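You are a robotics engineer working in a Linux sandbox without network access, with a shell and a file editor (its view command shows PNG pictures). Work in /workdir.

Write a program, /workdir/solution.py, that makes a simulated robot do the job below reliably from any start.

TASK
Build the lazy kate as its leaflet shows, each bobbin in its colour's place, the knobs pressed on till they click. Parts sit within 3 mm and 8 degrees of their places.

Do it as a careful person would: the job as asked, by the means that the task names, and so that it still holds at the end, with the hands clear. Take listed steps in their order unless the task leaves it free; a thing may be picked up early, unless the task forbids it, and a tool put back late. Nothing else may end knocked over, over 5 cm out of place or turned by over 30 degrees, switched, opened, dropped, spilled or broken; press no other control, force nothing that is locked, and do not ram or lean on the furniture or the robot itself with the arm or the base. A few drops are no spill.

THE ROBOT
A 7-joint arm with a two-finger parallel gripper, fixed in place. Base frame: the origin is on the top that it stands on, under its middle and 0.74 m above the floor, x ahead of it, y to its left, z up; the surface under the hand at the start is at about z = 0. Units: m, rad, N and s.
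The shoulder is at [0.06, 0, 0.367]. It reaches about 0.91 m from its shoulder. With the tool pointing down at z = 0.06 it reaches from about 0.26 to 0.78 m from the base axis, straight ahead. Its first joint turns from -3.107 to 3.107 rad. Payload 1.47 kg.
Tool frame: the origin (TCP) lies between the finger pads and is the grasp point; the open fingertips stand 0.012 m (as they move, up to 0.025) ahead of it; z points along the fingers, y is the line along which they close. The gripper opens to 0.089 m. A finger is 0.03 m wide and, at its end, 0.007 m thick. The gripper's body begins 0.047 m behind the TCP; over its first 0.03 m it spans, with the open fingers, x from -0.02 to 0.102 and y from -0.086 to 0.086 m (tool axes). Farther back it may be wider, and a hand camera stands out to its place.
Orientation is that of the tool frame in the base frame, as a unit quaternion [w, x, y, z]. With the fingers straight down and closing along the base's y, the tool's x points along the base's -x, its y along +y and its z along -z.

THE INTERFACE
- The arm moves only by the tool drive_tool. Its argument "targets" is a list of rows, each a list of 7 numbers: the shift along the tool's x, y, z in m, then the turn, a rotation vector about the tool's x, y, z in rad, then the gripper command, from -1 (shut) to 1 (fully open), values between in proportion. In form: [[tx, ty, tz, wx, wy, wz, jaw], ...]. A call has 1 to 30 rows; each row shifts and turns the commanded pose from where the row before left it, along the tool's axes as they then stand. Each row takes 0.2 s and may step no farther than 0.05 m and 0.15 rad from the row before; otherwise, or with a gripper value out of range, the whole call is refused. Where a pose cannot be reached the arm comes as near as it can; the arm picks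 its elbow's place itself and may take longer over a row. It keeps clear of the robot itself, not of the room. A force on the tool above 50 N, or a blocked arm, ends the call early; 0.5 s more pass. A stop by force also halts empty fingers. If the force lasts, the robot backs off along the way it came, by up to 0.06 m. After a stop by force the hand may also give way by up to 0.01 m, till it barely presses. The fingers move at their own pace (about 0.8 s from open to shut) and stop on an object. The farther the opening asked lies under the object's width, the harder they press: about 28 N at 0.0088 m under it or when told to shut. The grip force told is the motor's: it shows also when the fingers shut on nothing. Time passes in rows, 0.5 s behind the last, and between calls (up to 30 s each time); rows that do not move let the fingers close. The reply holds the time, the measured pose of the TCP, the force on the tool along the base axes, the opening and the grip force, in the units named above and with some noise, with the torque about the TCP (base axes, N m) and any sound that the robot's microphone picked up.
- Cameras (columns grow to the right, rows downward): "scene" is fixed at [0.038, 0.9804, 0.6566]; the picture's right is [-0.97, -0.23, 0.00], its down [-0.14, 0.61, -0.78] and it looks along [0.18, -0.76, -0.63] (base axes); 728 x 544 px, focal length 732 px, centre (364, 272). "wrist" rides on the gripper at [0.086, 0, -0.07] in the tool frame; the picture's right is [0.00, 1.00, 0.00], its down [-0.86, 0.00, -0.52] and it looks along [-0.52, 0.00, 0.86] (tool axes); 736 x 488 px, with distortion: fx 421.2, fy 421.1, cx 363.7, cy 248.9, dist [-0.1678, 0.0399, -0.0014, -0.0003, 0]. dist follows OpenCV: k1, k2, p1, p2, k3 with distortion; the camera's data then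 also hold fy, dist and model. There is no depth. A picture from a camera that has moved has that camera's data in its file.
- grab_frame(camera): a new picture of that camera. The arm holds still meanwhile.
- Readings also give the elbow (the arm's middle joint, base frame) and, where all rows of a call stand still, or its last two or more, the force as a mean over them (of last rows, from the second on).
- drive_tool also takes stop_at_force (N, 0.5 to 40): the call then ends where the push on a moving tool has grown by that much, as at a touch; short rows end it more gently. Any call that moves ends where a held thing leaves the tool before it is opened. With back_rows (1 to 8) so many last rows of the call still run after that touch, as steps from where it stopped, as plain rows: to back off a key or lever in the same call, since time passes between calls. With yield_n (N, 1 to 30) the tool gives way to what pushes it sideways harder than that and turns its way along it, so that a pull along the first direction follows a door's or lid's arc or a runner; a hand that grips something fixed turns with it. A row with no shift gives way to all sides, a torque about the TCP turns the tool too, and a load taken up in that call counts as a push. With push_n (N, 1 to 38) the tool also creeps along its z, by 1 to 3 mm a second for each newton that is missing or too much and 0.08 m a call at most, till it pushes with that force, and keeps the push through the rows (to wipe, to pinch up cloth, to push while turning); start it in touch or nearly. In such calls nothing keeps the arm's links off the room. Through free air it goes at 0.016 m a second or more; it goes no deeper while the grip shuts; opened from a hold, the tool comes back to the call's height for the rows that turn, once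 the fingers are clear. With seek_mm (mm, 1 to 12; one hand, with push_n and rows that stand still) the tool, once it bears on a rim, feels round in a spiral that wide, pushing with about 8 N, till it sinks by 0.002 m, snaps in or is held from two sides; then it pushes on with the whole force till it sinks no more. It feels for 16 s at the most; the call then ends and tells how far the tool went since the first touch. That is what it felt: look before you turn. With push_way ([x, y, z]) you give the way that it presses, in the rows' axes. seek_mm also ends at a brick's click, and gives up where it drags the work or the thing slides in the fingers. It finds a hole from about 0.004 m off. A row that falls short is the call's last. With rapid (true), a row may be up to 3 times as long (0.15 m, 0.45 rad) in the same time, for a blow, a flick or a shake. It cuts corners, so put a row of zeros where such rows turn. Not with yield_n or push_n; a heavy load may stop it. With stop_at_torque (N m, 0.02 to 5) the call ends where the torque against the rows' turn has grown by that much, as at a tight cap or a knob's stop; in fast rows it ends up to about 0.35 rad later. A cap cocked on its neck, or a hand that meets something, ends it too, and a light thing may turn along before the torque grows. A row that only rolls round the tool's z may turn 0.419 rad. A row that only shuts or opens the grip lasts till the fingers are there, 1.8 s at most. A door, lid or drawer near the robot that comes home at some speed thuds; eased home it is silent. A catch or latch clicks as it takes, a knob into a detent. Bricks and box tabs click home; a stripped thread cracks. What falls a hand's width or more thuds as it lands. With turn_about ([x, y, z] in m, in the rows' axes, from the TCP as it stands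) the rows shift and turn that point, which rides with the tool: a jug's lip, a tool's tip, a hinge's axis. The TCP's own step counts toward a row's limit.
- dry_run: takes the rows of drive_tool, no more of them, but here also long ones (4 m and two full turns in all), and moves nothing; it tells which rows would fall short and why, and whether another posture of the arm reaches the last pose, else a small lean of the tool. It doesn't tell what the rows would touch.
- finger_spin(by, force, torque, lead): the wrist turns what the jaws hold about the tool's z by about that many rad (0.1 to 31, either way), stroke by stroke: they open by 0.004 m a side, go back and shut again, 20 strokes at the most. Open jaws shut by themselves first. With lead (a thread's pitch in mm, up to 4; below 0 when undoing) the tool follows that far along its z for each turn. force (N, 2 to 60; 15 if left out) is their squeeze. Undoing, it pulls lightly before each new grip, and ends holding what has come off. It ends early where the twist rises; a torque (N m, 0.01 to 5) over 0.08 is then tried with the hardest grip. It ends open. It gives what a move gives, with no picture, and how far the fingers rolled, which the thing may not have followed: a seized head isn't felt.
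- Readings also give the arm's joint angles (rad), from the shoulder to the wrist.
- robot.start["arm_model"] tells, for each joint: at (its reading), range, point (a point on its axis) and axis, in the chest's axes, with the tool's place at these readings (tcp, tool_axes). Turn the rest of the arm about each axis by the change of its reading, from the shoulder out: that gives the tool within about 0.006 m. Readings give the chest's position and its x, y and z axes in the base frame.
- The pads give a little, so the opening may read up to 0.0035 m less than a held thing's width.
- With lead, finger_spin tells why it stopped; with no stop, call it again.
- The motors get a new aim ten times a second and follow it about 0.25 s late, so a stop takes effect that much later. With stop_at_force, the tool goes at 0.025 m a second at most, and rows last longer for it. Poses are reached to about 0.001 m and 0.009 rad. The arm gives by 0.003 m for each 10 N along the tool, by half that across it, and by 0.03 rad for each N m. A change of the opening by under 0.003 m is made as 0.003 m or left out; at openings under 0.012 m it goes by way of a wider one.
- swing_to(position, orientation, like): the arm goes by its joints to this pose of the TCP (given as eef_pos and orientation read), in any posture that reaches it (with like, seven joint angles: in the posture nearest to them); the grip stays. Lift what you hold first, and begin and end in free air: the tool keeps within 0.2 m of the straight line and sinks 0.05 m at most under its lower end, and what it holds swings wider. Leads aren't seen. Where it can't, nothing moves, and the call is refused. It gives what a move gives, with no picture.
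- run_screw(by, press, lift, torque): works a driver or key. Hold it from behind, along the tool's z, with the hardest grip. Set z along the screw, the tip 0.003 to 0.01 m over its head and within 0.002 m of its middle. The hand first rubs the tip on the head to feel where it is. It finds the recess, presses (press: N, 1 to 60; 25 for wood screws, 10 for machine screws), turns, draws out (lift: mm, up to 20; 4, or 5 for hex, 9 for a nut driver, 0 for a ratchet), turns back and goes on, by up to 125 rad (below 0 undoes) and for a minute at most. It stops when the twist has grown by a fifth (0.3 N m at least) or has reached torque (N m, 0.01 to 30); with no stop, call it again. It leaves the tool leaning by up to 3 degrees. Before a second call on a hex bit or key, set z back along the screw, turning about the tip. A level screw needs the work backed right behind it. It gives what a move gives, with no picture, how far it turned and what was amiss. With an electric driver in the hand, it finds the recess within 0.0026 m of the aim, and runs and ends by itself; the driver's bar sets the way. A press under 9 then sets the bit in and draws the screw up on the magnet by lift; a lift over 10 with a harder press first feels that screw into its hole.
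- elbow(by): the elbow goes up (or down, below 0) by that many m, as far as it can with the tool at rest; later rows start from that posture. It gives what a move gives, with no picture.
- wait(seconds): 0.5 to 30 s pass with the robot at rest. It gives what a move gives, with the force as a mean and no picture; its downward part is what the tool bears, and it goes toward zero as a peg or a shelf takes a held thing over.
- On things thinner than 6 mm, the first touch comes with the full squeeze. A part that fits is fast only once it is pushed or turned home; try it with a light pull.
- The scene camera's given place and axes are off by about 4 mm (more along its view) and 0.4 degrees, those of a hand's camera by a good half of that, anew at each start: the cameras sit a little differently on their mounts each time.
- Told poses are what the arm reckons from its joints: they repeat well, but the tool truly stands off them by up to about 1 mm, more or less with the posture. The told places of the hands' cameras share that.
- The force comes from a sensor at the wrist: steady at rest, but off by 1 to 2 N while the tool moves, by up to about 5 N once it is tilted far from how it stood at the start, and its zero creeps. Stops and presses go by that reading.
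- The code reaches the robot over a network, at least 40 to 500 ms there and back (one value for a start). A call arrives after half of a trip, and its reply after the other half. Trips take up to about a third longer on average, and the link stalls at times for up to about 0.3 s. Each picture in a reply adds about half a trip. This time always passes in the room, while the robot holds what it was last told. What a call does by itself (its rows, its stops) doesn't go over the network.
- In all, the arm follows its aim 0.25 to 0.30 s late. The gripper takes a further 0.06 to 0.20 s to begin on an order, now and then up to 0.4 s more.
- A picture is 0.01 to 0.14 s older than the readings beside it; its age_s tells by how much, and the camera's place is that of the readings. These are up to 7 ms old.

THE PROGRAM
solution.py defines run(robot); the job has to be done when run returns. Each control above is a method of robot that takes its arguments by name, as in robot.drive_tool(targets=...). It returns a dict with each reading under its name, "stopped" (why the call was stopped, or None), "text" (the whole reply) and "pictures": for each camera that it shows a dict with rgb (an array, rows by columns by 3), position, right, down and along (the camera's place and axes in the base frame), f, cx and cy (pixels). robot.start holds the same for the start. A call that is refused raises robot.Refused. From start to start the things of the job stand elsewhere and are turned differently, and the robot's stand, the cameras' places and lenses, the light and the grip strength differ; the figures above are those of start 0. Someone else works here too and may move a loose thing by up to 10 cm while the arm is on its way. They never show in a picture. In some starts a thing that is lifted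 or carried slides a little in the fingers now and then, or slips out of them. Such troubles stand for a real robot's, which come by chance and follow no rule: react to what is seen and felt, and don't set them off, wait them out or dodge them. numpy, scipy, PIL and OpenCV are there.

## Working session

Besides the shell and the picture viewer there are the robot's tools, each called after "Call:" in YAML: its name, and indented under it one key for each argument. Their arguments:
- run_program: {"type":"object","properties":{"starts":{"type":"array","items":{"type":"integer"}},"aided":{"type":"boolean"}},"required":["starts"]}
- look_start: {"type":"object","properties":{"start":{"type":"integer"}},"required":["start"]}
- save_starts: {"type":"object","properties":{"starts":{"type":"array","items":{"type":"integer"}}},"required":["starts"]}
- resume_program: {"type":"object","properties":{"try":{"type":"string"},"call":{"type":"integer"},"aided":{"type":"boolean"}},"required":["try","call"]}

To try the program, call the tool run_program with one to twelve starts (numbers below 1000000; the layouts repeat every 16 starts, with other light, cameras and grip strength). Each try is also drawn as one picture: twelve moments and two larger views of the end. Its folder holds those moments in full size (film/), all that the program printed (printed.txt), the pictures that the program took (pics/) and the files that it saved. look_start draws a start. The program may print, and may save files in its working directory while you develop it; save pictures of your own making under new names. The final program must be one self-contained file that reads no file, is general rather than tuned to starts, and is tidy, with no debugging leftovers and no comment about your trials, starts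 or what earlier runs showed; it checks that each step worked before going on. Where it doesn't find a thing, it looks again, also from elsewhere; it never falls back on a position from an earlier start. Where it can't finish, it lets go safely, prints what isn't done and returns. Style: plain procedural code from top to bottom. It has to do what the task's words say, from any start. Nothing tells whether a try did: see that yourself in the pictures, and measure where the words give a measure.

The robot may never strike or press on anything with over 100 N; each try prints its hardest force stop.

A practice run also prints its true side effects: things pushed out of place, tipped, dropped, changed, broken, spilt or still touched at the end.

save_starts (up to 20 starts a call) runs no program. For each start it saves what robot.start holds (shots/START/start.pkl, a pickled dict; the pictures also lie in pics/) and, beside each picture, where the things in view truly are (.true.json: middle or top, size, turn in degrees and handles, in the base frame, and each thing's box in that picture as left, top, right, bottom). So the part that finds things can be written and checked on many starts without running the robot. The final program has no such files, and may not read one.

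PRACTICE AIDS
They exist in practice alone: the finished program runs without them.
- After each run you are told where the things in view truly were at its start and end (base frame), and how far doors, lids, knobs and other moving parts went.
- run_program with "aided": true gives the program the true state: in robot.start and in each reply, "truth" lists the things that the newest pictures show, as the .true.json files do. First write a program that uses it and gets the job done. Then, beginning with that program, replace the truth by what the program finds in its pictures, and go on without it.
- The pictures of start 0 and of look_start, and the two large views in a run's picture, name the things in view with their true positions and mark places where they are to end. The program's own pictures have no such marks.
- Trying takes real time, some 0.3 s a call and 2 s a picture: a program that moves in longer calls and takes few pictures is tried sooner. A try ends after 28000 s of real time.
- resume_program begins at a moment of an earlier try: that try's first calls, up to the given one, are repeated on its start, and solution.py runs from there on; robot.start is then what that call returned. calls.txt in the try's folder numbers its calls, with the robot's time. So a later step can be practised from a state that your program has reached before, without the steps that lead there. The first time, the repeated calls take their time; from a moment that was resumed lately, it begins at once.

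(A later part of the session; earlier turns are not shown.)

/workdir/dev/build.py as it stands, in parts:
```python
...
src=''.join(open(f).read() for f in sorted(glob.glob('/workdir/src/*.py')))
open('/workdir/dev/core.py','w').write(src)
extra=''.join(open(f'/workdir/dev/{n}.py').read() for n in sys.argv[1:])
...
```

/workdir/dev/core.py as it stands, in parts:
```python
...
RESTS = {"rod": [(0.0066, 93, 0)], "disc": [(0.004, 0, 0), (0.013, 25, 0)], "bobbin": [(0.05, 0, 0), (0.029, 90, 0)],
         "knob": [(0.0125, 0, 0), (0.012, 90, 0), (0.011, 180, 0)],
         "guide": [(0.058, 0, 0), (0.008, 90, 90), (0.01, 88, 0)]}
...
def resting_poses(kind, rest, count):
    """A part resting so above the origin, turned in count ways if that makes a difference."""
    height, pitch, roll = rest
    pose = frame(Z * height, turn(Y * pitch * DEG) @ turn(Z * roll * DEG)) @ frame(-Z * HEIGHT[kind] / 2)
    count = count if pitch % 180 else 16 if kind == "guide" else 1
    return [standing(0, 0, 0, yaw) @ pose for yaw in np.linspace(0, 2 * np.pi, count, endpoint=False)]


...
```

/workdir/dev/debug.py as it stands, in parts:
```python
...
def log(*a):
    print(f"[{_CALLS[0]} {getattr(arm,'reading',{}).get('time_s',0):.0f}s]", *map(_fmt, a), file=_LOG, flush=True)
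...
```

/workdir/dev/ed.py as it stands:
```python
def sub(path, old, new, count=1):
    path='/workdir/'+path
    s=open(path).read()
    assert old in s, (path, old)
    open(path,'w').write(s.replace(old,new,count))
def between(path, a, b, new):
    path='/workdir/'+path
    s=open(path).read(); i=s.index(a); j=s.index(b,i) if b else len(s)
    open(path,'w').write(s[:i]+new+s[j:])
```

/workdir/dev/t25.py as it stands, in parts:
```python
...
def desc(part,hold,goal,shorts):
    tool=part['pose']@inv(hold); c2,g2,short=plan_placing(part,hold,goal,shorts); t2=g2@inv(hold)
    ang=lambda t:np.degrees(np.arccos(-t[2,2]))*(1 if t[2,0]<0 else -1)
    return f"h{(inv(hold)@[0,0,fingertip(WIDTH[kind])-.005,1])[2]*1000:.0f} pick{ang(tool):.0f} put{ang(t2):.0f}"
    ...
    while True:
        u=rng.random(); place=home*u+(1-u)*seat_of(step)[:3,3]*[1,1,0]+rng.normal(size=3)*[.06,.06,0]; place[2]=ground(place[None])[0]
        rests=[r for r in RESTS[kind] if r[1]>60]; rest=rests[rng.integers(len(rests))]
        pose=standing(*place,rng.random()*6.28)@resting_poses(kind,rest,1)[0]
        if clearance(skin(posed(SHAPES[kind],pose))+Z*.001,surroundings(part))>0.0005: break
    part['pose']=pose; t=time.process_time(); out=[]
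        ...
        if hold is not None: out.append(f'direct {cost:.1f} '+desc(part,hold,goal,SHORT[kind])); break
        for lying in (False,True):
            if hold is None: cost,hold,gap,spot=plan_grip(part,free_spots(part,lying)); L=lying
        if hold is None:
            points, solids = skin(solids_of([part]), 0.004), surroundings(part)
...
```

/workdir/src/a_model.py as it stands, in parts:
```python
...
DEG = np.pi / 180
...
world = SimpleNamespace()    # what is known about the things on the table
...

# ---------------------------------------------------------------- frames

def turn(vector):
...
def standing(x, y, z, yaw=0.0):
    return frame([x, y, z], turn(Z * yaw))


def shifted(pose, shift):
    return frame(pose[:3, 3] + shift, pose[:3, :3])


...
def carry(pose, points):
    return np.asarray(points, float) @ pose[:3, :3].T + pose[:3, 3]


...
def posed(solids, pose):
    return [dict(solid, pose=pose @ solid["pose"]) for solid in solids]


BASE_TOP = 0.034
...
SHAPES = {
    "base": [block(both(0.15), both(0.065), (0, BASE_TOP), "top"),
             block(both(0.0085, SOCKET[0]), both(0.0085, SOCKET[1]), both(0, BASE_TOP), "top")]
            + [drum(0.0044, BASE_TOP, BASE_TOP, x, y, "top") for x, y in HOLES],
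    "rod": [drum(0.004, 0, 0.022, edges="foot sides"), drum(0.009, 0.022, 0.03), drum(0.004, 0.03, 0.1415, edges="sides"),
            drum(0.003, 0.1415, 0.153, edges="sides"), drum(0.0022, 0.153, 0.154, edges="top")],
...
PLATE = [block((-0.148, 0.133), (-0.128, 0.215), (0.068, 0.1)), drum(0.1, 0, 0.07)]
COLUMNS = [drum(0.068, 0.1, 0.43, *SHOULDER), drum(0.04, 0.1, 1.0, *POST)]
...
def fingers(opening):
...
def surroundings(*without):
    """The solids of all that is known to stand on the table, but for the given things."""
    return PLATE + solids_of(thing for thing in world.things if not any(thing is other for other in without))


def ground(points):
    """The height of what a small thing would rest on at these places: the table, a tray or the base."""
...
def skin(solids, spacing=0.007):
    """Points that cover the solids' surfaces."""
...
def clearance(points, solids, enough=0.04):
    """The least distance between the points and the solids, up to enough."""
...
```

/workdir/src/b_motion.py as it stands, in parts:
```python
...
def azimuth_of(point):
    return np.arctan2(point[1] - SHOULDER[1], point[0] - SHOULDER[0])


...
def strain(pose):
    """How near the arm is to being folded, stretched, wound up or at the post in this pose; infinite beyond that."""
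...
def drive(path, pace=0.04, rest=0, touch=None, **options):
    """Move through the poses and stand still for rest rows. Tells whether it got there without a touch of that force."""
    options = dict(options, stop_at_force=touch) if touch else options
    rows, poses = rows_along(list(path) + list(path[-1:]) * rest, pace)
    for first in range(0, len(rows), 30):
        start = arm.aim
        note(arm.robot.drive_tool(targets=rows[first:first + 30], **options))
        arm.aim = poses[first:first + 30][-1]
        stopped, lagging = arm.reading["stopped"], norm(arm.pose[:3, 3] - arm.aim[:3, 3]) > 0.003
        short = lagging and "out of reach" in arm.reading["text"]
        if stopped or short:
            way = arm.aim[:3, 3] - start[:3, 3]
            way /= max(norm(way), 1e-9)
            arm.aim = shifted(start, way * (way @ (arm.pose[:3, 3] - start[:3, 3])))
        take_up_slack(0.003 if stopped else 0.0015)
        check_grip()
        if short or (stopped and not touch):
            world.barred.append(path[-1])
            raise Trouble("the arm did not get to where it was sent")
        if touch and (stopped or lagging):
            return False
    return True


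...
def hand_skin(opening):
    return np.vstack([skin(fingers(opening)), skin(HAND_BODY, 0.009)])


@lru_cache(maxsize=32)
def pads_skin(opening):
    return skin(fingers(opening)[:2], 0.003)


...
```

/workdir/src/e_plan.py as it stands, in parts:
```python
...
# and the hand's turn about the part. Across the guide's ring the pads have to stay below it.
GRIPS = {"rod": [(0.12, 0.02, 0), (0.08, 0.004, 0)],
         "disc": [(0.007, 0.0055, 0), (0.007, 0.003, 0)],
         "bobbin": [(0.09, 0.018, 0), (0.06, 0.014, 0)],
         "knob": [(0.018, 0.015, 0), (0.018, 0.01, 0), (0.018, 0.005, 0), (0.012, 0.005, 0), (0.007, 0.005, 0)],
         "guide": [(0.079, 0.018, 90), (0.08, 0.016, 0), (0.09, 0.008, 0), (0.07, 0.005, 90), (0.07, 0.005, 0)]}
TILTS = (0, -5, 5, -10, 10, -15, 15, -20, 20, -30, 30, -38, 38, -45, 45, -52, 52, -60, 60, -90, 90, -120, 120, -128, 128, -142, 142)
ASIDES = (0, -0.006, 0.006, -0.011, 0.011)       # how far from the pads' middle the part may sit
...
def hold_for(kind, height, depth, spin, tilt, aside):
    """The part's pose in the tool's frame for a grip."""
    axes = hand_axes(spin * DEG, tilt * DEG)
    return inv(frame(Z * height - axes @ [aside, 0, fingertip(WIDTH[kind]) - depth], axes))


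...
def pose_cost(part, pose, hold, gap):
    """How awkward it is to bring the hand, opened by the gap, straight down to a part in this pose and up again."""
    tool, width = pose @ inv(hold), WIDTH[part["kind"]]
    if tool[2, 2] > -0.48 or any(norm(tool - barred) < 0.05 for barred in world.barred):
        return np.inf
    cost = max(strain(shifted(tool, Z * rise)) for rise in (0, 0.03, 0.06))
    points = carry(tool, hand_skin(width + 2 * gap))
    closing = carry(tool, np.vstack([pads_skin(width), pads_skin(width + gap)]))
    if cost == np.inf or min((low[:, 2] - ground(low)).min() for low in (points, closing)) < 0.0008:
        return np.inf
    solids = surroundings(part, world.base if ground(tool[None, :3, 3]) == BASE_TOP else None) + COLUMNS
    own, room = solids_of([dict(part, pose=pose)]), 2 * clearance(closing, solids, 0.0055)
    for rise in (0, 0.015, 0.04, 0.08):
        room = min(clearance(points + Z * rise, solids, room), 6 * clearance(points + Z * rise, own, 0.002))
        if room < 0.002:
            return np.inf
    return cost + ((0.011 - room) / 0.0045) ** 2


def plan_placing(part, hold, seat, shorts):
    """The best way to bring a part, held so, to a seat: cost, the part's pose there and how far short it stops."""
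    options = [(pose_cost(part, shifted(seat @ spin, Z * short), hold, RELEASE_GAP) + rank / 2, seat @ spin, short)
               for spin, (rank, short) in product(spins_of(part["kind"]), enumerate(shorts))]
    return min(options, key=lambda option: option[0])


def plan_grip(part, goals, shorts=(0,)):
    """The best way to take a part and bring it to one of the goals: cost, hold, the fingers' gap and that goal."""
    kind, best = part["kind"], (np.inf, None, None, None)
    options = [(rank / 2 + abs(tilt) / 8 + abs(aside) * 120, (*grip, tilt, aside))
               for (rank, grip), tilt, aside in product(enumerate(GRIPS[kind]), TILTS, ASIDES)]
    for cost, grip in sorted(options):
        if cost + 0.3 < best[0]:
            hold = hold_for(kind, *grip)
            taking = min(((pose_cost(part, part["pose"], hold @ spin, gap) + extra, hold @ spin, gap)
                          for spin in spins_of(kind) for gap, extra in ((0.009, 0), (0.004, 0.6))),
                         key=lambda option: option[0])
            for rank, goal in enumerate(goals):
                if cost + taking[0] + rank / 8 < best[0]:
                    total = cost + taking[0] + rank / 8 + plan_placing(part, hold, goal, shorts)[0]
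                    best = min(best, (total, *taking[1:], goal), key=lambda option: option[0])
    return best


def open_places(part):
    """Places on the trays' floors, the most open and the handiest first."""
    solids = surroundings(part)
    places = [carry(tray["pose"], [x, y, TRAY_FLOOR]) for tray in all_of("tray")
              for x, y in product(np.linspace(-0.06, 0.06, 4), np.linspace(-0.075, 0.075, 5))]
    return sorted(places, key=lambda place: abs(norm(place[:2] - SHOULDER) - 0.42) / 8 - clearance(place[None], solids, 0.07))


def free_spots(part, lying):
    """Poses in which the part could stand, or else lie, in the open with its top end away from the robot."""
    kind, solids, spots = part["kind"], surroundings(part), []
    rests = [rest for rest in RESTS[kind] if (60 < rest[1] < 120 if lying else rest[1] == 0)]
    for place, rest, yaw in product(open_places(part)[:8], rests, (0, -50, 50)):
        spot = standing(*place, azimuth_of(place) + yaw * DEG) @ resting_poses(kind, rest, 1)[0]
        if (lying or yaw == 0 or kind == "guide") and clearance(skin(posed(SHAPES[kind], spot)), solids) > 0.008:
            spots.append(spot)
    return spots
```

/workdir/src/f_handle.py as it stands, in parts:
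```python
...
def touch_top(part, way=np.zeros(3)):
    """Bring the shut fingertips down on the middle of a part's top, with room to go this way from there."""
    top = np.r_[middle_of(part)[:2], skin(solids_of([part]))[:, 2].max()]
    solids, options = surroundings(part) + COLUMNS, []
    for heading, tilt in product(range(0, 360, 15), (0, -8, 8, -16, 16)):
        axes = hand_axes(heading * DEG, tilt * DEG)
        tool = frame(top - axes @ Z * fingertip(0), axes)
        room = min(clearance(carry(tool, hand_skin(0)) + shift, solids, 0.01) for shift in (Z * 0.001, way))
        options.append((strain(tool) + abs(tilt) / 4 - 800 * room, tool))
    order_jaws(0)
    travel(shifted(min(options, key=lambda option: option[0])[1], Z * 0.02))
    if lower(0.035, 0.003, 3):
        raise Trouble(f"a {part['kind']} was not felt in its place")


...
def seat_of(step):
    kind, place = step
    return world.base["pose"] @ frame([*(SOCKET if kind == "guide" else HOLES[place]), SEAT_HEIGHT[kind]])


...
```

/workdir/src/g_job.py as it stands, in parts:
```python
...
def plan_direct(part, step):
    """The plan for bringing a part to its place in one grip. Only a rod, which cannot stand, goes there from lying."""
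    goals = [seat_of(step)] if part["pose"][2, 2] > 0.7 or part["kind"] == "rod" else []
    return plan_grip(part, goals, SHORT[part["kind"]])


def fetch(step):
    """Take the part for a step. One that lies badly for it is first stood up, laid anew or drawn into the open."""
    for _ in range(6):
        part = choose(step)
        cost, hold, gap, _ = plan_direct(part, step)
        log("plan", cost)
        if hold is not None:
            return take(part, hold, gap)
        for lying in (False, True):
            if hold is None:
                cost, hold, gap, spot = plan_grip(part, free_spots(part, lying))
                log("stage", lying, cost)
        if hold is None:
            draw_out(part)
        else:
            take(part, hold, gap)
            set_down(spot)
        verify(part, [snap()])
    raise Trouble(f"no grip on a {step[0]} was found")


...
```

```bash
cd /workdir; python3 - <<'E'
import sys; sys.path.insert(0,'/workdir/dev')
from ed import *
sub('src/e_plan.py','(0.08, 0.004, 0)],','(0.09, 0.003, 0), (0.067, 0.004, 0), (0.05, 0.004, 0)],')
between('src/e_plan.py','    cost = max(strain','    solids = surroundings(part, world.base','''    closing, points = carry(tool, pads_skin(width, gap)), carry(tool, hand_skin(width + 2 * gap))
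    if any((low[:, 2] - ground(low)).min() < 0.0008 for low in (closing, points[points[:, 2] < max(BASE_TOP, points[:, 2].min()) + 0.001])):
        return np.inf
    cost = max(strain(shifted(tool, Z * rise)) for rise in (0, 0.03, 0.06))
    if cost == np.inf:
        return cost
''')
sub('src/b_motion.py','''def pads_skin(opening):
    return skin(fingers(opening)[:2], 0.003)''','''def pads_skin(width, gap):
    """Points on the fingertips while they close over the gap."""
    return np.vstack([skin(fingers(opening)[:2], 0.004) for opening in (width, width + gap)])''')
between('src/e_plan.py','def plan_grip(','def open_places','''def plan_grip(part, goals, shorts=(0,)):
    """The best way to take a part and bring it to one of the goals, each given with a cost of its own.

    Gives the whole cost, the hold, the fingers' gap and the goal.
    """
    kind, best = part["kind"], (np.inf, None, None, None)
    options = [(rank / 2 + abs(tilt) / 8 + abs(aside) * 120, (*grip, tilt, aside))
               for (rank, grip), tilt, aside in product(enumerate(GRIPS[kind]), TILTS, ASIDES)]
    for cost, grip in sorted(options):
        if goals and cost + goals[0][0] + 0.3 < best[0]:
            hold = hold_for(kind, *grip)
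            taking = min(((pose_cost(part, part["pose"], hold @ spin, gap) + extra, hold @ spin, gap)
                          for spin in spins_of(kind) for gap, extra in ((0.009, 0), (0.004, 0.6))), key=first)
            for extra, goal in goals:
                total = cost + taking[0] + extra
                if total < best[0]:
                    best = min(best, (total + plan_placing(part, hold, goal, shorts)[0], *taking[1:], goal), key=first)
    return best


''')
between('src/e_plan.py','def free_spots',None,'''def free_spots(part):
    """Poses in the open from where a part can be taken well, with their costs: standing, or else lying."""
    kind, solids, spots = part["kind"], surroundings(part), []
    for (rank, place), rest, yaw in product(enumerate(open_places(part)[:8]), RESTS[kind], (180, -125, 125)):
        spot = standing(*place, azimuth_of(place) + yaw * DEG) @ resting_poses(kind, rest, 1)[0]
        lying, upright = 60 < rest[1] < 120, rest[1] == 0 and (yaw == 180 or kind == "guide")
        if (lying or upright) and clearance(skin(posed(SHAPES[kind], spot)), solids) > 0.008:
            spots.append((rank / 4 + 8 * lying, spot))
    return sorted(spots, key=first)
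''')
sub('src/e_plan.py','return min(options, key=lambda option: option[0])','return min(options, key=first)')
sub('src/f_handle.py','min(options, key=lambda option: option[0])','min(options, key=first)')
sub('src/a_model.py','''# ---------------------------------------------------------------- frames
''','''def first(entry):
    return entry[0]


# ---------------------------------------------------------------- frames
''')
sub('src/b_motion.py','''    for first in range(0, len(rows), 30):''','''    for done in range(0, len(rows), 30):''')
sub('src/b_motion.py','rows[first:first + 30]','rows[done:done + 30]')
sub('src/b_motion.py','poses[first:first + 30]','poses[done:done + 30]')
sub('src/g_job.py','[seat_of(step)] if part','[(0, seat_of(step))] if part')
between('src/g_job.py','        for lying in (False, True):','        if hold is None:\n            draw_out','''        cost, hold, gap, spot = plan_grip(part, free_spots(part))
        log("stage", cost)
''')
sub('dev/t25.py','''        for lying in (False,True):
            if hold is None: cost,hold,gap,spot=plan_grip(part,free_spots(part,lying)); L=lying
''','''        cost,hold,gap,spot=plan_grip(part,free_spots(part)); L=hold is not None and spot[2,2]<.5
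''')
sub('dev/t25.py','np.arccos(-t[2,2])','np.arccos(min(1,-t[2,2]))')
sub('dev/t25.py',"rng.normal(size=3)*[.06,.06,0];","rng.normal(size=3)*[.08,.08,0];")
sub('dev/t25.py',">0.0005: break",">0.0005 and np.ptp(ground(skin(posed(SHAPES[kind],pose))))==0 and clearance(skin(posed(SHAPES[kind],pose)),PLATE+COLUMNS)>.01: break")
E
python3 dev/build.py debug; cd dev; export OMP_NUM_THREADS=1 OPENBLAS_NUM_THREADS=1; (timeout 560 python3 t25.py rod 0 20 > /tmp/a1 & timeout 560 python3 t25.py knob 0 20 > /tmp/a2; wait); cat /tmp/a1 /tmp/a2
```

```text
rod 13 93 r0.32 z0.000 yaw125 direct 9.4 h61 pick-55 put38 1s
rod 4 93 r0.34 z0.000 yaw-155 DRAG > DRAG > direct 16.8 h58 pick-33 put60 7s
rod 10 93 r0.37 z0.000 yaw-108 direct 10.8 h83 pick-41 put52 1s
rod 12 93 r0.44 z0.000 yaw42 direct 15.0 h41 pick33 put-60 1s
rod 5 93 r0.35 z0.000 yaw-116 direct 12.1 h42 pick-41 put52 1s
rod 10 93 r0.59 z0.000 yaw-155 direct 7.3 h61 pick-55 put38 1s
rod 8 93 r0.36 z0.000 yaw-97 direct 9.1 h61 pick-55 put38 1s
rod 12 93 r0.33 z0.000 yaw-136 direct 11.7 h42 pick-41 put52 2s
rod 1 93 r0.34 z0.000 yaw-88 direct 12.1 h42 pick-41 put52 1s
rod 12 93 r0.46 z0.000 yaw62 direct 13.2 h42 pick-41 put52 1s
rod 9 93 r0.37 z0.000 yaw-20 DRAG > DRAG > DRAG > DRAG 12s
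rod 15 93 r0.17 z0.000 yaw-143 DRAG > DRAG > DRAG > DRAG 11s
rod 0 93 r0.40 z0.000 yaw15 lay 21.7 h90 pick3 put3 > direct 12.2 h41 pick-33 put60 4s
rod 14 93 r0.36 z0.000 yaw66 direct 9.9 h60 pick-48 put45 1s
rod 9 93 r0.15 z0.000 yaw47 direct 9.5 h83 pick41 put-52 1s
rod 5 93 r0.35 z0.000 yaw52 lay 24.0 h90 pick3 put3 > lay 23.2 h84 pick-3 put-3 > lay 23.2 h84 pick-3 put-3 > lay 23.2 h84 pick-3 put-3 12s
rod 14 93 r0.37 z0.000 yaw162 direct 10.3 h83 pick-41 put52 1s
rod 3 93 r0.41 z0.000 yaw125 DRAG > direct 13.6 h41 pick-33 put60 5s
rod 8 93 r0.28 z0.000 yaw-168 DRAG > DRAG > DRAG > DRAG 11s
rod 13 93 r0.33 z0.000 yaw-137 direct 11.3 h42 pick-41 put52 1s
knob 13 90 r0.30 z0.006 yaw147 stand 10.2 h15 pick-60 put30 > direct 0.7 h8 pick-0 put-0 3s
knob 14 180 r0.32 z0.006 yaw-135 DRAG > DRAG > DRAG > DRAG 27s
knob 14 90 r0.17 z0.000 yaw140 lay 25.2 h18 pick-15 put-0 > stand 7.1 h15 pick-60 put30 > direct 1.2 h8 pick-0 put-0 7s
knob 10 90 r0.26 z0.034 yaw161 DRAG > lay 26.0 h23 pick33 put30 > stand 6.5 h14 pick-52 put38 > direct 0.7 h8 pick-0 put-0 10s
knob 7 180 r0.16 z0.006 yaw33 DRAG > DRAG > DRAG > DRAG 26s
knob 11 180 r0.09 z0.000 yaw150 DRAG > DRAG > DRAG > DRAG 16s
knob 6 90 r0.35 z0.000 yaw-20 lay 24.5 h-4 pick-0 put-0 > stand 7.1 h15 pick-60 put30 > direct 0.7 h8 pick-0 put-0 5s
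knob 6 180 r0.09 z0.000 yaw45 DRAG > DRAG > DRAG > DRAG 12s
knob 12 90 r0.28 z0.034 yaw154 DRAG > DRAG > DRAG > DRAG 14s
knob 3 90 r0.10 z0.000 yaw-25 DRAG > DRAG > DRAG > DRAG 8s
knob 4 90 r0.21 z0.000 yaw76 DRAG > DRAG > lay 26.1 h12 pick15 put0 > stand 5.5 h15 pick-60 put30 7s
knob 13 90 r0.10 z0.000 yaw100 DRAG > lay 35.1 h12 pick38 put38 > lay 19.8 h18 pick-0 put-0 > lay 19.8 h18 pick-0 put-0 10s
knob 15 180 r0.12 z0.000 yaw-42 DRAG > DRAG > DRAG > DRAG 14s
knob 2 180 r0.31 z0.000 yaw93 DRAG > DRAG > DRAG > DRAG 25s
knob 12 90 r0.35 z0.000 yaw-58 lay 20.7 h6 pick-38 put-38 > stand 7.4 h15 pick-60 put30 > direct 0.7 h8 pick-0 put-0 5s
knob 7 180 r0.25 z0.006 yaw16 DRAG > DRAG > DRAG > DRAG 26s
knob 10 180 r0.26 z0.006 yaw121 DRAG > DRAG > DRAG > DRAG 26s
knob 11 90 r0.28 z0.006 yaw-96 stand 8.5 h15 pick-60 put30 > direct 2.0 h13 pick5 put5 10s
knob 12 180 r0.25 z0.034 yaw-105 DRAG > lay 30.0 h17 pick-60 put30 > lay 22.7 h7 pick-0 put-0 > stand 6.8 h15 pick-60 put30 20s
knob 1 90 r0.13 z0.000 yaw-1 DRAG > DRAG > DRAG > DRAG 7s
```

```bash
cd /workdir && wc -l src/*.py && cat src/a_model.py src/b_motion.py
```

```text
  285 src/a_model.py
  257 src/b_motion.py
  177 src/c_vision.py
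  196 src/d_find.py
  137 src/d_stray.py
   93 src/e_plan.py
  213 src/f_handle.py
  170 src/g_job.py
 1528 total
"""Build the lazy kate: rods, brake discs, bobbins, knobs and yarn guide, in the leaflet's order.

Every thing is a dict with a kind and a pose (a 4 x 4 frame in the robot's base frame). A kind is a
list of drums and blocks, which serve both to find the thing by its outline in the hand camera's
pictures and to keep the hand clear of it. Units are m, rad and N.
"""
from contextlib import suppress
from functools import lru_cache
from itertools import combinations, permutations, product
from types import SimpleNamespace

import cv2
import numpy as np
from numpy.linalg import inv, norm
from scipy.optimize import least_squares
from scipy.spatial.transform import Rotation

DEG = np.pi / 180
X, Y, Z = np.eye(3)

arm = SimpleNamespace()      # the robot, its last reading and what it was last told
world = SimpleNamespace()    # what is known about the things on the table


class Trouble(Exception):
    """A step that cannot be done."""


def first(entry):
    return entry[0]


# ---------------------------------------------------------------- frames

def turn(vector):
    return cv2.Rodrigues(np.asarray(vector, float))[0]


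def turn_vector(axes):
    return Rotation.from_matrix(axes).as_rotvec()


def frame(origin=(0, 0, 0), axes=np.eye(3)):
    pose = np.eye(4)
    pose[:3, :3], pose[:3, 3] = axes, origin
    return pose


def standing(x, y, z, yaw=0.0):
    return frame([x, y, z], turn(Z * yaw))


def shifted(pose, shift):
    return frame(pose[:3, 3] + shift, pose[:3, :3])


def swivelled(pose, point, vector):
    return frame(point, turn(vector)) @ shifted(pose, -point)


def carry(pose, points):
    return np.asarray(points, float) @ pose[:3, :3].T + pose[:3, 3]


def yaw_of(pose):
    return np.arctan2(pose[1, 0], pose[0, 0])


def wrapped(angle):
    return (angle + np.pi) % (2 * np.pi) - np.pi


# ---------------------------------------------------------------- shapes

def drum(radius, low, high, x=0.0, y=0.0, edges="top foot sides"):
    return dict(pose=frame([x, y, (low + high) / 2]), half=np.array([radius, radius, (high - low) / 2]),
                round=True, edges=edges)


def block(xs, ys, zs, edges="top foot sides"):
    spans = np.sort([xs, ys, zs], axis=1)
    return dict(pose=frame(spans.mean(1)), half=(spans[:, 1] - spans[:, 0]) / 2, round=False, edges=edges)


def both(half, middle=0.0):
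    return middle - half, middle + half


def posed(solids, pose):
    return [dict(solid, pose=pose @ solid["pose"]) for solid in solids]


BASE_TOP = 0.034
HOLES = [(-0.095, 0.018), (0.0, 0.018), (0.095, 0.018)]     # left to right, seen from the socket's side
SOCKET = (0.0, -0.043)
TRAY_FLOOR, TRAY_RIM = 0.006, 0.016
TRAY_HALF = (0.115, 0.13)
SHEET_HALF, SHEET_LENGTH = 0.21, 0.297
SHEET = frame([0, 0, 0.006], turn(X * 60 * DEG))             # the leaflet's face, from its lower edge

TRAY = [block(both(TRAY_HALF[0]), both(TRAY_HALF[1]), both(0, TRAY_RIM), "top"),
        block(both(0.110), both(0.125), both(0, TRAY_RIM), "top"), block(both(0.110), both(0.125), both(0, TRAY_FLOOR), "")]
TRAY += [block((side * 0.110, side * 0.115), both(0.13), (0, TRAY_RIM), "") for side in (-1, 1)]
TRAY += [block(both(0.115), (side * 0.125, side * 0.13), (0, TRAY_RIM), "") for side in (-1, 1)]

SHAPES = {
    "base": [block(both(0.15), both(0.065), (0, BASE_TOP), "top"),
             block(both(0.0085, SOCKET[0]), both(0.0085, SOCKET[1]), both(0, BASE_TOP), "top")]
            + [drum(0.0044, BASE_TOP, BASE_TOP, x, y, "top") for x, y in HOLES],
    "rod": [drum(0.004, 0, 0.022, edges="foot sides"), drum(0.009, 0.022, 0.03), drum(0.004, 0.03, 0.1415, edges="sides"),
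            drum(0.003, 0.1415, 0.153, edges="sides"), drum(0.0022, 0.153, 0.154, edges="top")],
    "disc": [drum(0.022, 0, 0.008), drum(0.0045, 0, 0.008, edges="top foot")],
    "bobbin": [drum(0.029, 0, 0.007), drum(0.029, 0.093, 0.1), drum(0.0245, 0.007, 0.093, edges="top foot"),
               drum(0.0265, 0.022, 0.078, edges=""), drum(0.0047, 0, 0.1, edges="top foot")],
    "knob": [drum(0.012, 0, 0.0185, edges="foot sides"), drum(0.01, 0.0185, 0.0235, edges="top"),
             drum(0.003, 0, 0, edges="top")],
    "guide": [block(both(0.008), both(0.008), (0, 0.096)),
              dict(drum(0.01, -0.0015, 0.0015, edges=""), pose=frame([0, 0, 0.107], turn(X * np.pi / 2))),
              dict(drum(0.0102, 0, 0, edges="top"), pose=frame([0, 0, 0.107], turn(X * np.pi / 2)))],
    "tray": TRAY,
    "rack": [block(both(0.09), both(0.016), (0, 0.026))],
    "holder": [block(both(0.018), both(0.018), (0, 0.024))],
    "leaflet": [dict(block(both(SHEET_HALF), both(SHEET_LENGTH / 2), both(0.001), "top"),
                     pose=SHEET @ frame([0, SHEET_LENGTH / 2, -0.001])),
                block(both(SHEET_HALF), (0, 0.195), (0, 0.004), ""),
                block(both(0.06), (0.1, 0.195), (0, 0.17), "")],
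}
LEAFLET_BOBBINS = [(0.0276, 0.082), (0.0545, 0.081), (0.0768, 0.074)]     # on its face, in the finished kate
PARTS = {"bobbin": 3, "disc": 3, "knob": 3, "rod": 3, "guide": 1}
HOLDERS = {"rod": "rack", "guide": "holder"}
SLOTS = {"rack": [frame([x, 0, 0.004]) for x in (-0.07, 0, 0.07)], "holder": [frame([0, 0, 0.004])]}
SHAPES.update({"filled " + holder: SHAPES[holder] + [solid for slot in SLOTS[holder] for solid in posed(SHAPES[kind], slot)]
               for kind, holder in HOLDERS.items()})
SEAT_HEIGHT = {"rod": 0.012, "disc": 0.042, "bobbin": 0.05, "knob": 0.154, "guide": 0.014}
HEIGHT = {"rod": 0.154, "disc": 0.008, "bobbin": 0.1, "knob": 0.025, "guide": 0.116}
SUPPORTS = {"tray": (TRAY_HALF, TRAY_FLOOR), "base": ((0.15, 0.065), BASE_TOP)}
ROD_TIP = 0.012
WIDTH = {"rod": 0.008, "disc": 0.044, "bobbin": 0.058, "knob": 0.024, "guide": 0.016}

# The robot's own stand: plate, pedestal, the arm's column and the post behind it.
SHOULDER, SHOULDER_HEIGHT, POST = np.array([0.06, 0.0]), 0.367, np.array([-0.1, 0.167])
PLATE = [block((-0.148, 0.133), (-0.128, 0.215), (0.068, 0.1)), drum(0.1, 0, 0.07)]
COLUMNS = [drum(0.068, 0.1, 0.43, *SHOULDER), drum(0.04, 0.1, 1.0, *POST)]

FULL_OPENING = 0.089
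CAMERA_PLACE = np.array([0.086, 0.0, -0.07])
CAMERA_LOOK = np.array([-0.518, 0.0, 0.855])
HAND_BODY = [block((-0.022, 0.026), both(0.052), (-0.065, -0.046)), block(both(0.029), both(0.053), (-0.1, -0.065)),
             block(both(0.037), both(0.053), (-0.15, -0.1)), block((-0.058, -0.03), both(0.02), (-0.12, -0.08)),
             drum(0.046, -0.28, -0.15),
             dict(block(both(0.014), both(0.014), both(0.014)), pose=frame([0.0932, 0, -0.082], turn(Y * -31 * DEG))),
             dict(block(both(0.028), both(0.005), both(0.005)), pose=frame([0.06, 0, -0.105], turn(Y * -31 * DEG)))]


def fingertip(opening):
    """How far the fingertips stand ahead of the TCP: they swing on 55 mm links."""
    return np.sqrt(0.055 ** 2 - (opening / 2 - 0.009) ** 2) - 0.0299


def fingers(opening):
    tip, solids = fingertip(opening), []
    for half_x, inner, outer, back, front in [(0.015, 0, 0.007, 0.039, 0), (0.008, 0, 0.014, 0.045, 0.01),
                                              (0.015, 0.003, 0.02, 0.054, 0.039), (0.01, 0.01, 0.036, 0.07, 0.05),
                                              (0.007, 0.02, 0.055 - 0.15 * opening, 0.105, 0.06)]:
        for side in (-1, 1):
            solids.append(block(both(half_x), (side * (opening / 2 + inner), side * (opening / 2 + outer)),
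                                (tip - back, tip - front)))
    return solids


def solids_of(things):
    return [solid for thing in things for solid in posed(SHAPES[thing["kind"]], thing["pose"]) if solid["half"].min() > 0]


def add_thing(kind, pose):
    world.things.append(dict(kind=kind, pose=pose))
    return world.things[-1]


def all_of(kind):
    return [thing for thing in world.things if thing["kind"] == kind]


def is_missing(kind):
    return len(all_of(kind)) < PARTS[kind]


def forget(thing):
    """Strike out a thing that is not where it was believed to be, keeping the place to search from."""
    world.things = [other for other in world.things if other is not thing]
    world.last_seen[thing["kind"]] = thing.get("dropped", thing["pose"])[:3, 3]


def surroundings(*without):
    """The solids of all that is known to stand on the table, but for the given things."""
    return PLATE + solids_of(thing for thing in world.things if not any(thing is other for other in without))


def ground(points):
    """The height of what a small thing would rest on at these places: the table, a tray or the base."""
    heights = np.zeros(len(points))
    for thing in world.things:
        if thing["kind"] in SUPPORTS:
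            half, height = SUPPORTS[thing["kind"]]
            heights[np.all(np.abs(carry(inv(thing["pose"]), points)[:, :2]) < half, axis=1)] = height
    return heights


def skin(solids, spacing=0.007):
    """Points that cover the solids' surfaces."""
    points = []
    for solid in solids:
        half = solid["half"]
        grid = np.stack(np.meshgrid(*[np.linspace(-1, 1, int(2 * h / spacing) + 2) for h in half]), -1).reshape(-1, 3)
        grid = grid[np.abs(grid).max(1) == 1]
        if solid["round"]:
            grid[:, :2] *= (np.abs(grid[:, :2]).max(1) / np.maximum(norm(grid[:, :2], axis=1), 1e-9))[:, None]
        points.append(carry(solid["pose"], grid * half))
    return np.vstack(points)


def distances(points, solid):
    """Signed distances of points from a solid."""
    local = np.abs((points - solid["pose"][:3, 3]) @ solid["pose"][:3, :3])
    if solid["round"]:
        local[:, 0], local[:, 1] = np.hypot(local[:, 0], local[:, 1]), 0
    beyond = local - solid["half"]
    return norm(np.maximum(beyond, 0), axis=1) + np.minimum(beyond.max(1), 0)


def clearance(points, solids, enough=0.04):
    """The least distance between the points and the solids, up to enough."""
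    low, high = points.min(0), points.max(0)
    least = enough
    for solid in solids:
        middle, extent = solid["pose"][:3, 3], np.abs(solid["pose"][:3, :3]) @ solid["half"] + max(least, 0)
        if np.all(middle + extent > low) and np.all(middle - extent < high):
            near = points[np.all(np.abs(points - middle) < extent, axis=1)]
            if len(near):
                least = min(least, distances(near, solid).min())
    return least


def hidden(points, eye, solids):
    """Which points the solids hide from the eye."""
    covered = np.zeros(len(points), bool)
    for solid in solids:
        half, back = solid["half"] - 0.0002, inv(solid["pose"])
        if half.min() <= 0:
            continue
        start = carry(back, points)
        way = carry(back, eye) - start + 1e-12
        ends = np.array([(-half - start) / way, (half - start) / way])
        enter, leave = ends.min(0).max(1), ends.max(0).min(1)
        if solid["round"]:
            a, b = (way[:, :2] ** 2).sum(1), (way[:, :2] * start[:, :2]).sum(1)
            root = np.sqrt(np.maximum(b * b - a * ((start[:, :2] ** 2).sum(1) - half[0] ** 2), 0))
            enter, leave = np.maximum(enter, (-b - root) / a), np.minimum(leave, (root - b) / a)
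        covered |= (enter < leave) & (leave > 0) & (enter < 1)
    return covered


def edge_points(solid, eye):
    """Points on a solid's edges and contours as seen from the eye, and the edges' directions there."""
    (hx, hy, hz), lines, points, ways = solid["half"], [], [np.zeros((0, 3))], [np.zeros((0, 3))]
    levels = [z for name, z in (("top", hz), ("foot", -hz)) if name in solid["edges"]]
    if solid["round"]:
        angles = np.linspace(0, 2 * np.pi, int(np.clip(hx * 3000, 12, 48)), endpoint=False)
        outward = np.column_stack([np.cos(angles), np.sin(angles), 0 * angles])
        for z in levels:
            points.append(outward * hx + Z * z)
            ways.append(np.cross(Z, outward))
        x, y, _ = carry(inv(solid["pose"]), eye)
        spread = np.arccos(min(1, hx / max(np.hypot(x, y), 1e-9)))
        corners = [hx * np.array([np.cos(a), np.sin(a), 0]) for a in np.arctan2(y, x) + np.array([-spread, spread])]
    else:
        corners = [np.array([sx * hx, sy * hy, 0]) for sx, sy in ((1, 1), (-1, 1), (-1, -1), (1, -1))]
        lines = [(corners[i - 1] + Z * z, corners[i] + Z * z) for z in levels for i in range(4)]
    if "sides" in solid["edges"]:
        lines += [(corner - Z * hz, corner + Z * hz) for corner in corners]
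    for start, end in lines:
        count = int(np.clip(norm(end - start) / 0.0025, 1, 24))
        points.append(start + (np.arange(count)[:, None] + 1) / (count + 1) * (end - start))
        ways.append(np.tile((end - start) / norm(end - start), (count, 1)))
    return carry(solid["pose"], np.vstack(points)), np.vstack(ways) @ solid["pose"][:3, :3].T


# ---------------------------------------------------------------- the arm

WRIST_BACK, WRIST_ASIDE = 0.247, 0.076       # where the wrist's middle lies, from the TCP and the tool's axis
UPPER_ARM, FOREARM = 0.298, 0.351
HIGH = 0.32                                  # a tool this high clears all that stands on the table


def hand_axes(heading, tilt=0.0):
    """Fingers down, the camera looking along the heading; tilt swings the fingers towards the heading."""
    return turn(Z * heading) @ turn(-Y * tilt) @ np.diag([-1.0, 1.0, -1.0])


def azimuth_of(point):
    return np.arctan2(point[1] - SHOULDER[1], point[0] - SHOULDER[0])


def to_polar(pose):
    """Azimuth, radius, height, twist and lean of the tool. At twist 0 the camera is on the far side."""
    azimuth = azimuth_of(pose[:3, 3])
    x, y, z, w = Rotation.from_matrix(hand_axes(azimuth + np.pi).T @ pose[:3, :3]).as_quat()
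    twist = wrapped(2 * np.arctan2(z, w))
    lean = turn_vector((hand_axes(azimuth + np.pi) @ turn(Z * twist)).T @ pose[:3, :3])
    return np.array([azimuth, norm(pose[:2, 3] - SHOULDER), pose[2, 3], twist, lean[0], lean[1]])


def from_polar(polar):
    azimuth, radius, height, twist, lean_x, lean_y = polar
    origin = [*(SHOULDER + radius * np.array([np.cos(azimuth), np.sin(azimuth)])), height]
    return frame(origin, hand_axes(azimuth + np.pi) @ turn(Z * twist) @ turn([lean_x, lean_y, 0]))


def reach_for(pose):
    """With the tool in this pose: how far the wrist is from the shoulder, and the elbow from the post."""
    wrist = carry(pose, -Z * WRIST_BACK) - [*SHOULDER, SHOULDER_HEIGHT]
    aside = wrist - pose[:3, 2] * (wrist @ pose[:3, 2])
    wrist -= WRIST_ASIDE * aside / norm(aside)
    span = norm(wrist)
    bend = np.arccos(np.clip((UPPER_ARM ** 2 + span ** 2 - FOREARM ** 2) / (2 * UPPER_ARM * span), -1, 1))
    elbow = SHOULDER + UPPER_ARM * np.sin(np.arccos(wrist[2] / span) - bend) * wrist[:2] / norm(wrist[:2])
    return span, norm(elbow - POST)


def strain(pose):
    """How near the arm is to being folded, stretched, wound up or at the post in this pose; infinite beyond that."""
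    (span, room), twist = reach_for(pose), to_polar(pose)[3]
    if not 0.134 < span < 0.635 or abs(twist) > 155 * DEG:
        return np.inf
    sideways = pose[:3, 2] @ turn(Z * azimuth_of(pose[:3, 3])) @ Y
    return norm([max(0.16 - span, span - 0.6, 0) / 0.016, max(0.14 - room, 0) / 0.025, twist / 1.8,
                 sideways / (3 * span - 0.2)]) ** 2


def tool_at(joints):
    """The tool's pose at these joint angles."""
    pose = arm.model["tool"]
    for axis, point, change in reversed(list(zip(arm.model["axis"], arm.model["point"], joints - arm.model["at"]))):
        axes = turn(axis * change)
        pose = frame(point - axes @ point, axes) @ pose
    return pose


def posture_for(pose):
    """The joint angles for a pose, with upper arm and forearm rolled as little as may be; None if there are none."""
    def misfit(joints):
        error = inv(pose) @ tool_at(joints)
        return np.r_[error[:3, 3], 0.3 * turn_vector(error[:3, :3]), 0.002 * joints[[2, 4]]]

    azimuth, _, _, twist, _, _ = to_polar(pose)
    low, high = arm.model["range"].T
    found = least_squares(misfit, np.clip([azimuth, -0.2, 0, 2.3, 0, 1, twist], low, high), bounds=(low, high), max_nfev=40)
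    return found.x if norm(found.fun[:6]) < 0.001 else None


def note(reading):
    """Take over what a call has told."""
    w, x, y, z = reading["orientation"]
    arm.pose = frame(reading["eef_pos"], Rotation.from_quat([x, y, z, w]).as_matrix())
    arm.force = np.array(reading.get("mean force", reading["force"]), float)
    arm.opening, arm.joints = reading["gripper_width"], np.array(reading["joint angles"])
    arm.reading = reading
    arm.clicked |= any(word in str(reading.get("heard")) for word in ("snap", "click"))


def rows_along(path, pace):
    """Rows of drive_tool that lead from the commanded pose through the poses, pace being the longest step."""
    rows, poses, start = [], [], arm.aim
    for goal in path:
        shift, spin = goal[:3, 3] - start[:3, 3], turn_vector(start[:3, :3].T @ goal[:3, :3])
        count = int(max(norm(shift) / pace, norm(spin) / 0.12) + 0.999) or 1
        for _ in range(count):
            rows.append([*map(float, start[:3, :3].T @ shift / count), *map(float, spin / count), arm.jaw])
            start = frame(start[:3, 3] + shift / count, start[:3, :3] @ turn(spin / count))
            poses.append(start)
    return rows, poses


def drive(path, pace=0.04, rest=0, touch=None, **options):
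    """Move through the poses and stand still for rest rows. Tells whether it got there without a touch of that force."""
    options = dict(options, stop_at_force=touch) if touch else options
    rows, poses = rows_along(list(path) + list(path[-1:]) * rest, pace)
    for done in range(0, len(rows), 30):
        start = arm.aim
        note(arm.robot.drive_tool(targets=rows[done:done + 30], **options))
        arm.aim = poses[done:done + 30][-1]
        stopped, lagging = arm.reading["stopped"], norm(arm.pose[:3, 3] - arm.aim[:3, 3]) > 0.003
        short = lagging and "out of reach" in arm.reading["text"]
        if stopped or short:
            way = arm.aim[:3, 3] - start[:3, 3]
            way /= max(norm(way), 1e-9)
            arm.aim = shifted(start, way * (way @ (arm.pose[:3, 3] - start[:3, 3])))
        take_up_slack(0.003 if stopped else 0.0015)
        check_grip()
        if short or (stopped and not touch):
            world.barred.append(path[-1])
            raise Trouble("the arm did not get to where it was sent")
        if touch and (stopped or lagging):
            return False
    return True


def check_grip():
    """Notice when the part has left the fingers."""
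    if arm.held and arm.opening < WIDTH[arm.held["kind"]] * 0.75 - 0.003:
        part, arm.held = arm.held, None
        part["dropped"] = arm.pose @ arm.hold
        raise Trouble(f"a {part['kind']} slipped out of the fingers")


def take_up_slack(slack):
    """Where the tool rests far from the pose that is believed to be commanded, believe the tool."""
    if norm(arm.pose[:3, 3] - arm.aim[:3, 3]) > slack:
        arm.aim = frame(arm.pose[:3, 3], arm.aim[:3, :3])
    if norm(turn_vector(arm.pose[:3, :3].T @ arm.aim[:3, :3])) > 0.015:
        arm.aim = frame(arm.aim[:3, 3], arm.pose[:3, :3])


def order_jaws(opening):
    """Let the fingers go to this opening with the next move."""
    arm.jaw = float(np.clip(2 * opening / FULL_OPENING - 1, -1, 1))


def set_jaws(opening):
    order_jaws(opening)
    drive([arm.aim], rest=2)


def settle(goal, point=np.zeros(3)):
    """Go straight to a nearby pose, and make up for what a point that rides with the tool then stands off."""
    drive([goal], 0.01, rest=1)
    error = carry(goal, point) - carry(arm.pose, point)
    log("  settle", error * 1000, (goal - arm.pose)[:3, 3] * 1000)
    if 0.0003 < norm(error[:2]) and norm(error) < 0.004:
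        drive([shifted(arm.aim, error)], rest=1)
        log("  settled", (carry(goal, point) - carry(arm.pose, point)) * 1000)


@lru_cache(maxsize=32)
def hand_skin(opening):
    return np.vstack([skin(fingers(opening)), skin(HAND_BODY, 0.009)])


@lru_cache(maxsize=32)
def pads_skin(width, gap):
    """Points on the fingertips while they close over the gap."""
    return np.vstack([skin(fingers(opening)[:2], 0.004) for opening in (width, width + gap)])


def load_skin(opening):
    """Points on the hand and on what it holds, in the tool's frame."""
    load = [skin(posed(SHAPES[arm.held["kind"]], arm.hold))] if arm.held else []
    return np.vstack([hand_skin(opening)] + load)


def is_free(pose, points, solids, margin):
    there = carry(pose, points)
    return there[:, 2].min() > TRAY_FLOOR + margin and clearance(there, solids, margin) >= margin


def route(goal, points, solids):
    """Stations of the lowest arch round the robot's column on which the hand's points pass clear of the solids."""
    start, end = to_polar(arm.aim), to_polar(goal)
    way = np.abs(end - start)
    count = int(max(np.hypot(way[0] * max(start[1], end[1]), way[1]) / 0.025, way[3:].max() / 0.11)) + 1
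    stations = start + np.linspace(0, 1, count + 1)[:, None] * (end - start)
    for last_pass in (False, False, True):
        for station in stations:
            while station[2] < 0.45 and not is_free(from_polar(station), points, solids, 0.022):
                station[2] += 0.01
        heights = stations[:, 2].copy()
        for i, j in combinations(range(count + 1), 2):
            stations[i:j + 1, 2] = np.maximum(stations[i:j + 1, 2], np.linspace(heights[i], heights[j], j - i + 1))
        for station in stations[1:-1] if not last_pass else ():
            while np.less(reach_for(from_polar(station)), (0.155, 0.12)).any() and station[1] < 0.5:
                station[1] += 0.005
            while reach_for(from_polar(station))[0] > 0.62 and station[1] > 0.3:
                station[1] -= 0.005
    return [from_polar(station) for station in stations]


def is_swing_free(joints, points, solids):
    """Whether the hand stays high, or else clear and near the straight line, while all joints go to these angles."""
    steps = int(np.abs(joints - arm.joints).max() / 0.05) + 3
    poses = [tool_at(angles) for angles in np.linspace(arm.joints, joints, steps)]
    places = np.array([pose[:3, 3] for pose in poses])
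    lower_end = places[[0, -1], 2].min()
    return lower_end > HIGH + 0.1 or (norm(places - np.linspace(places[0], places[-1], steps), axis=1).max() < 0.15
                                      and places[:, 2].min() > lower_end - 0.035
                                      and all(is_free(pose, points, solids, 0.012) for pose in poses[1:-1]))


def swing(goal, points, solids):
    """Go by the joints to a pose in free air, if the way is free and the robot will. Tells whether it went."""
    joints = posture_for(goal)
    if joints is None or not is_swing_free(joints, points, solids):
        return False
    x, y, z, w = Rotation.from_matrix(goal[:3, :3]).as_quat().tolist()
    try:
        note(arm.robot.swing_to(position=goal[:3, 3].tolist(), orientation=[w, x, y, z], like=joints.tolist()))
    except arm.robot.Refused:
        log("refused", joints, arm.joints)
        return False
    if np.abs(arm.joints - joints).max() > 0.35:
        log("other posture", joints, arm.joints)
    arm.aim = goal
    take_up_slack(0.0015)
    check_grip()
    if arm.reading["stopped"]:
        raise Trouble("the arm was stopped on its way")
    return True


def travel(goal):
    """Go to a pose in free air. Long legs are swung by the joints, which keeps the elbow up."""
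    opening = arm.opening if arm.held else (arm.jaw + 1) / 2 * FULL_OPENING
    points, solids = load_skin(max(arm.opening, opening)), surroundings(arm.held)
    stations, last = route(goal, points, solids), posture_for(goal)
    if stations[0][2, 3] > arm.aim[2, 3] + 0.005 or abs(opening - arm.opening) > 0.01:
        drive(stations[:1], rest=1)
    stations = stations[1:]
    while stations and last is not None and np.abs(last - arm.joints)[:6].max() > 0.45:
        count = len(stations)
        while count and not swing(stations[count - 1], points, solids):
            count = count * 2 // 3
        if not count:
            drive(stations[:3])
        stations = stations[count or 3:]
    if stations or norm(arm.aim - goal) > 0.001:
        drive(stations + [goal], rest=1)


def rise_clear():
    """Bring the hand high above the table."""
    with suppress(Trouble):
        drive([shifted(arm.aim, Z * 0.05)], 0.01)
    travel(from_polar([to_polar(arm.aim)[0], 0.4, 0.38, 0, 0, 0]))
```

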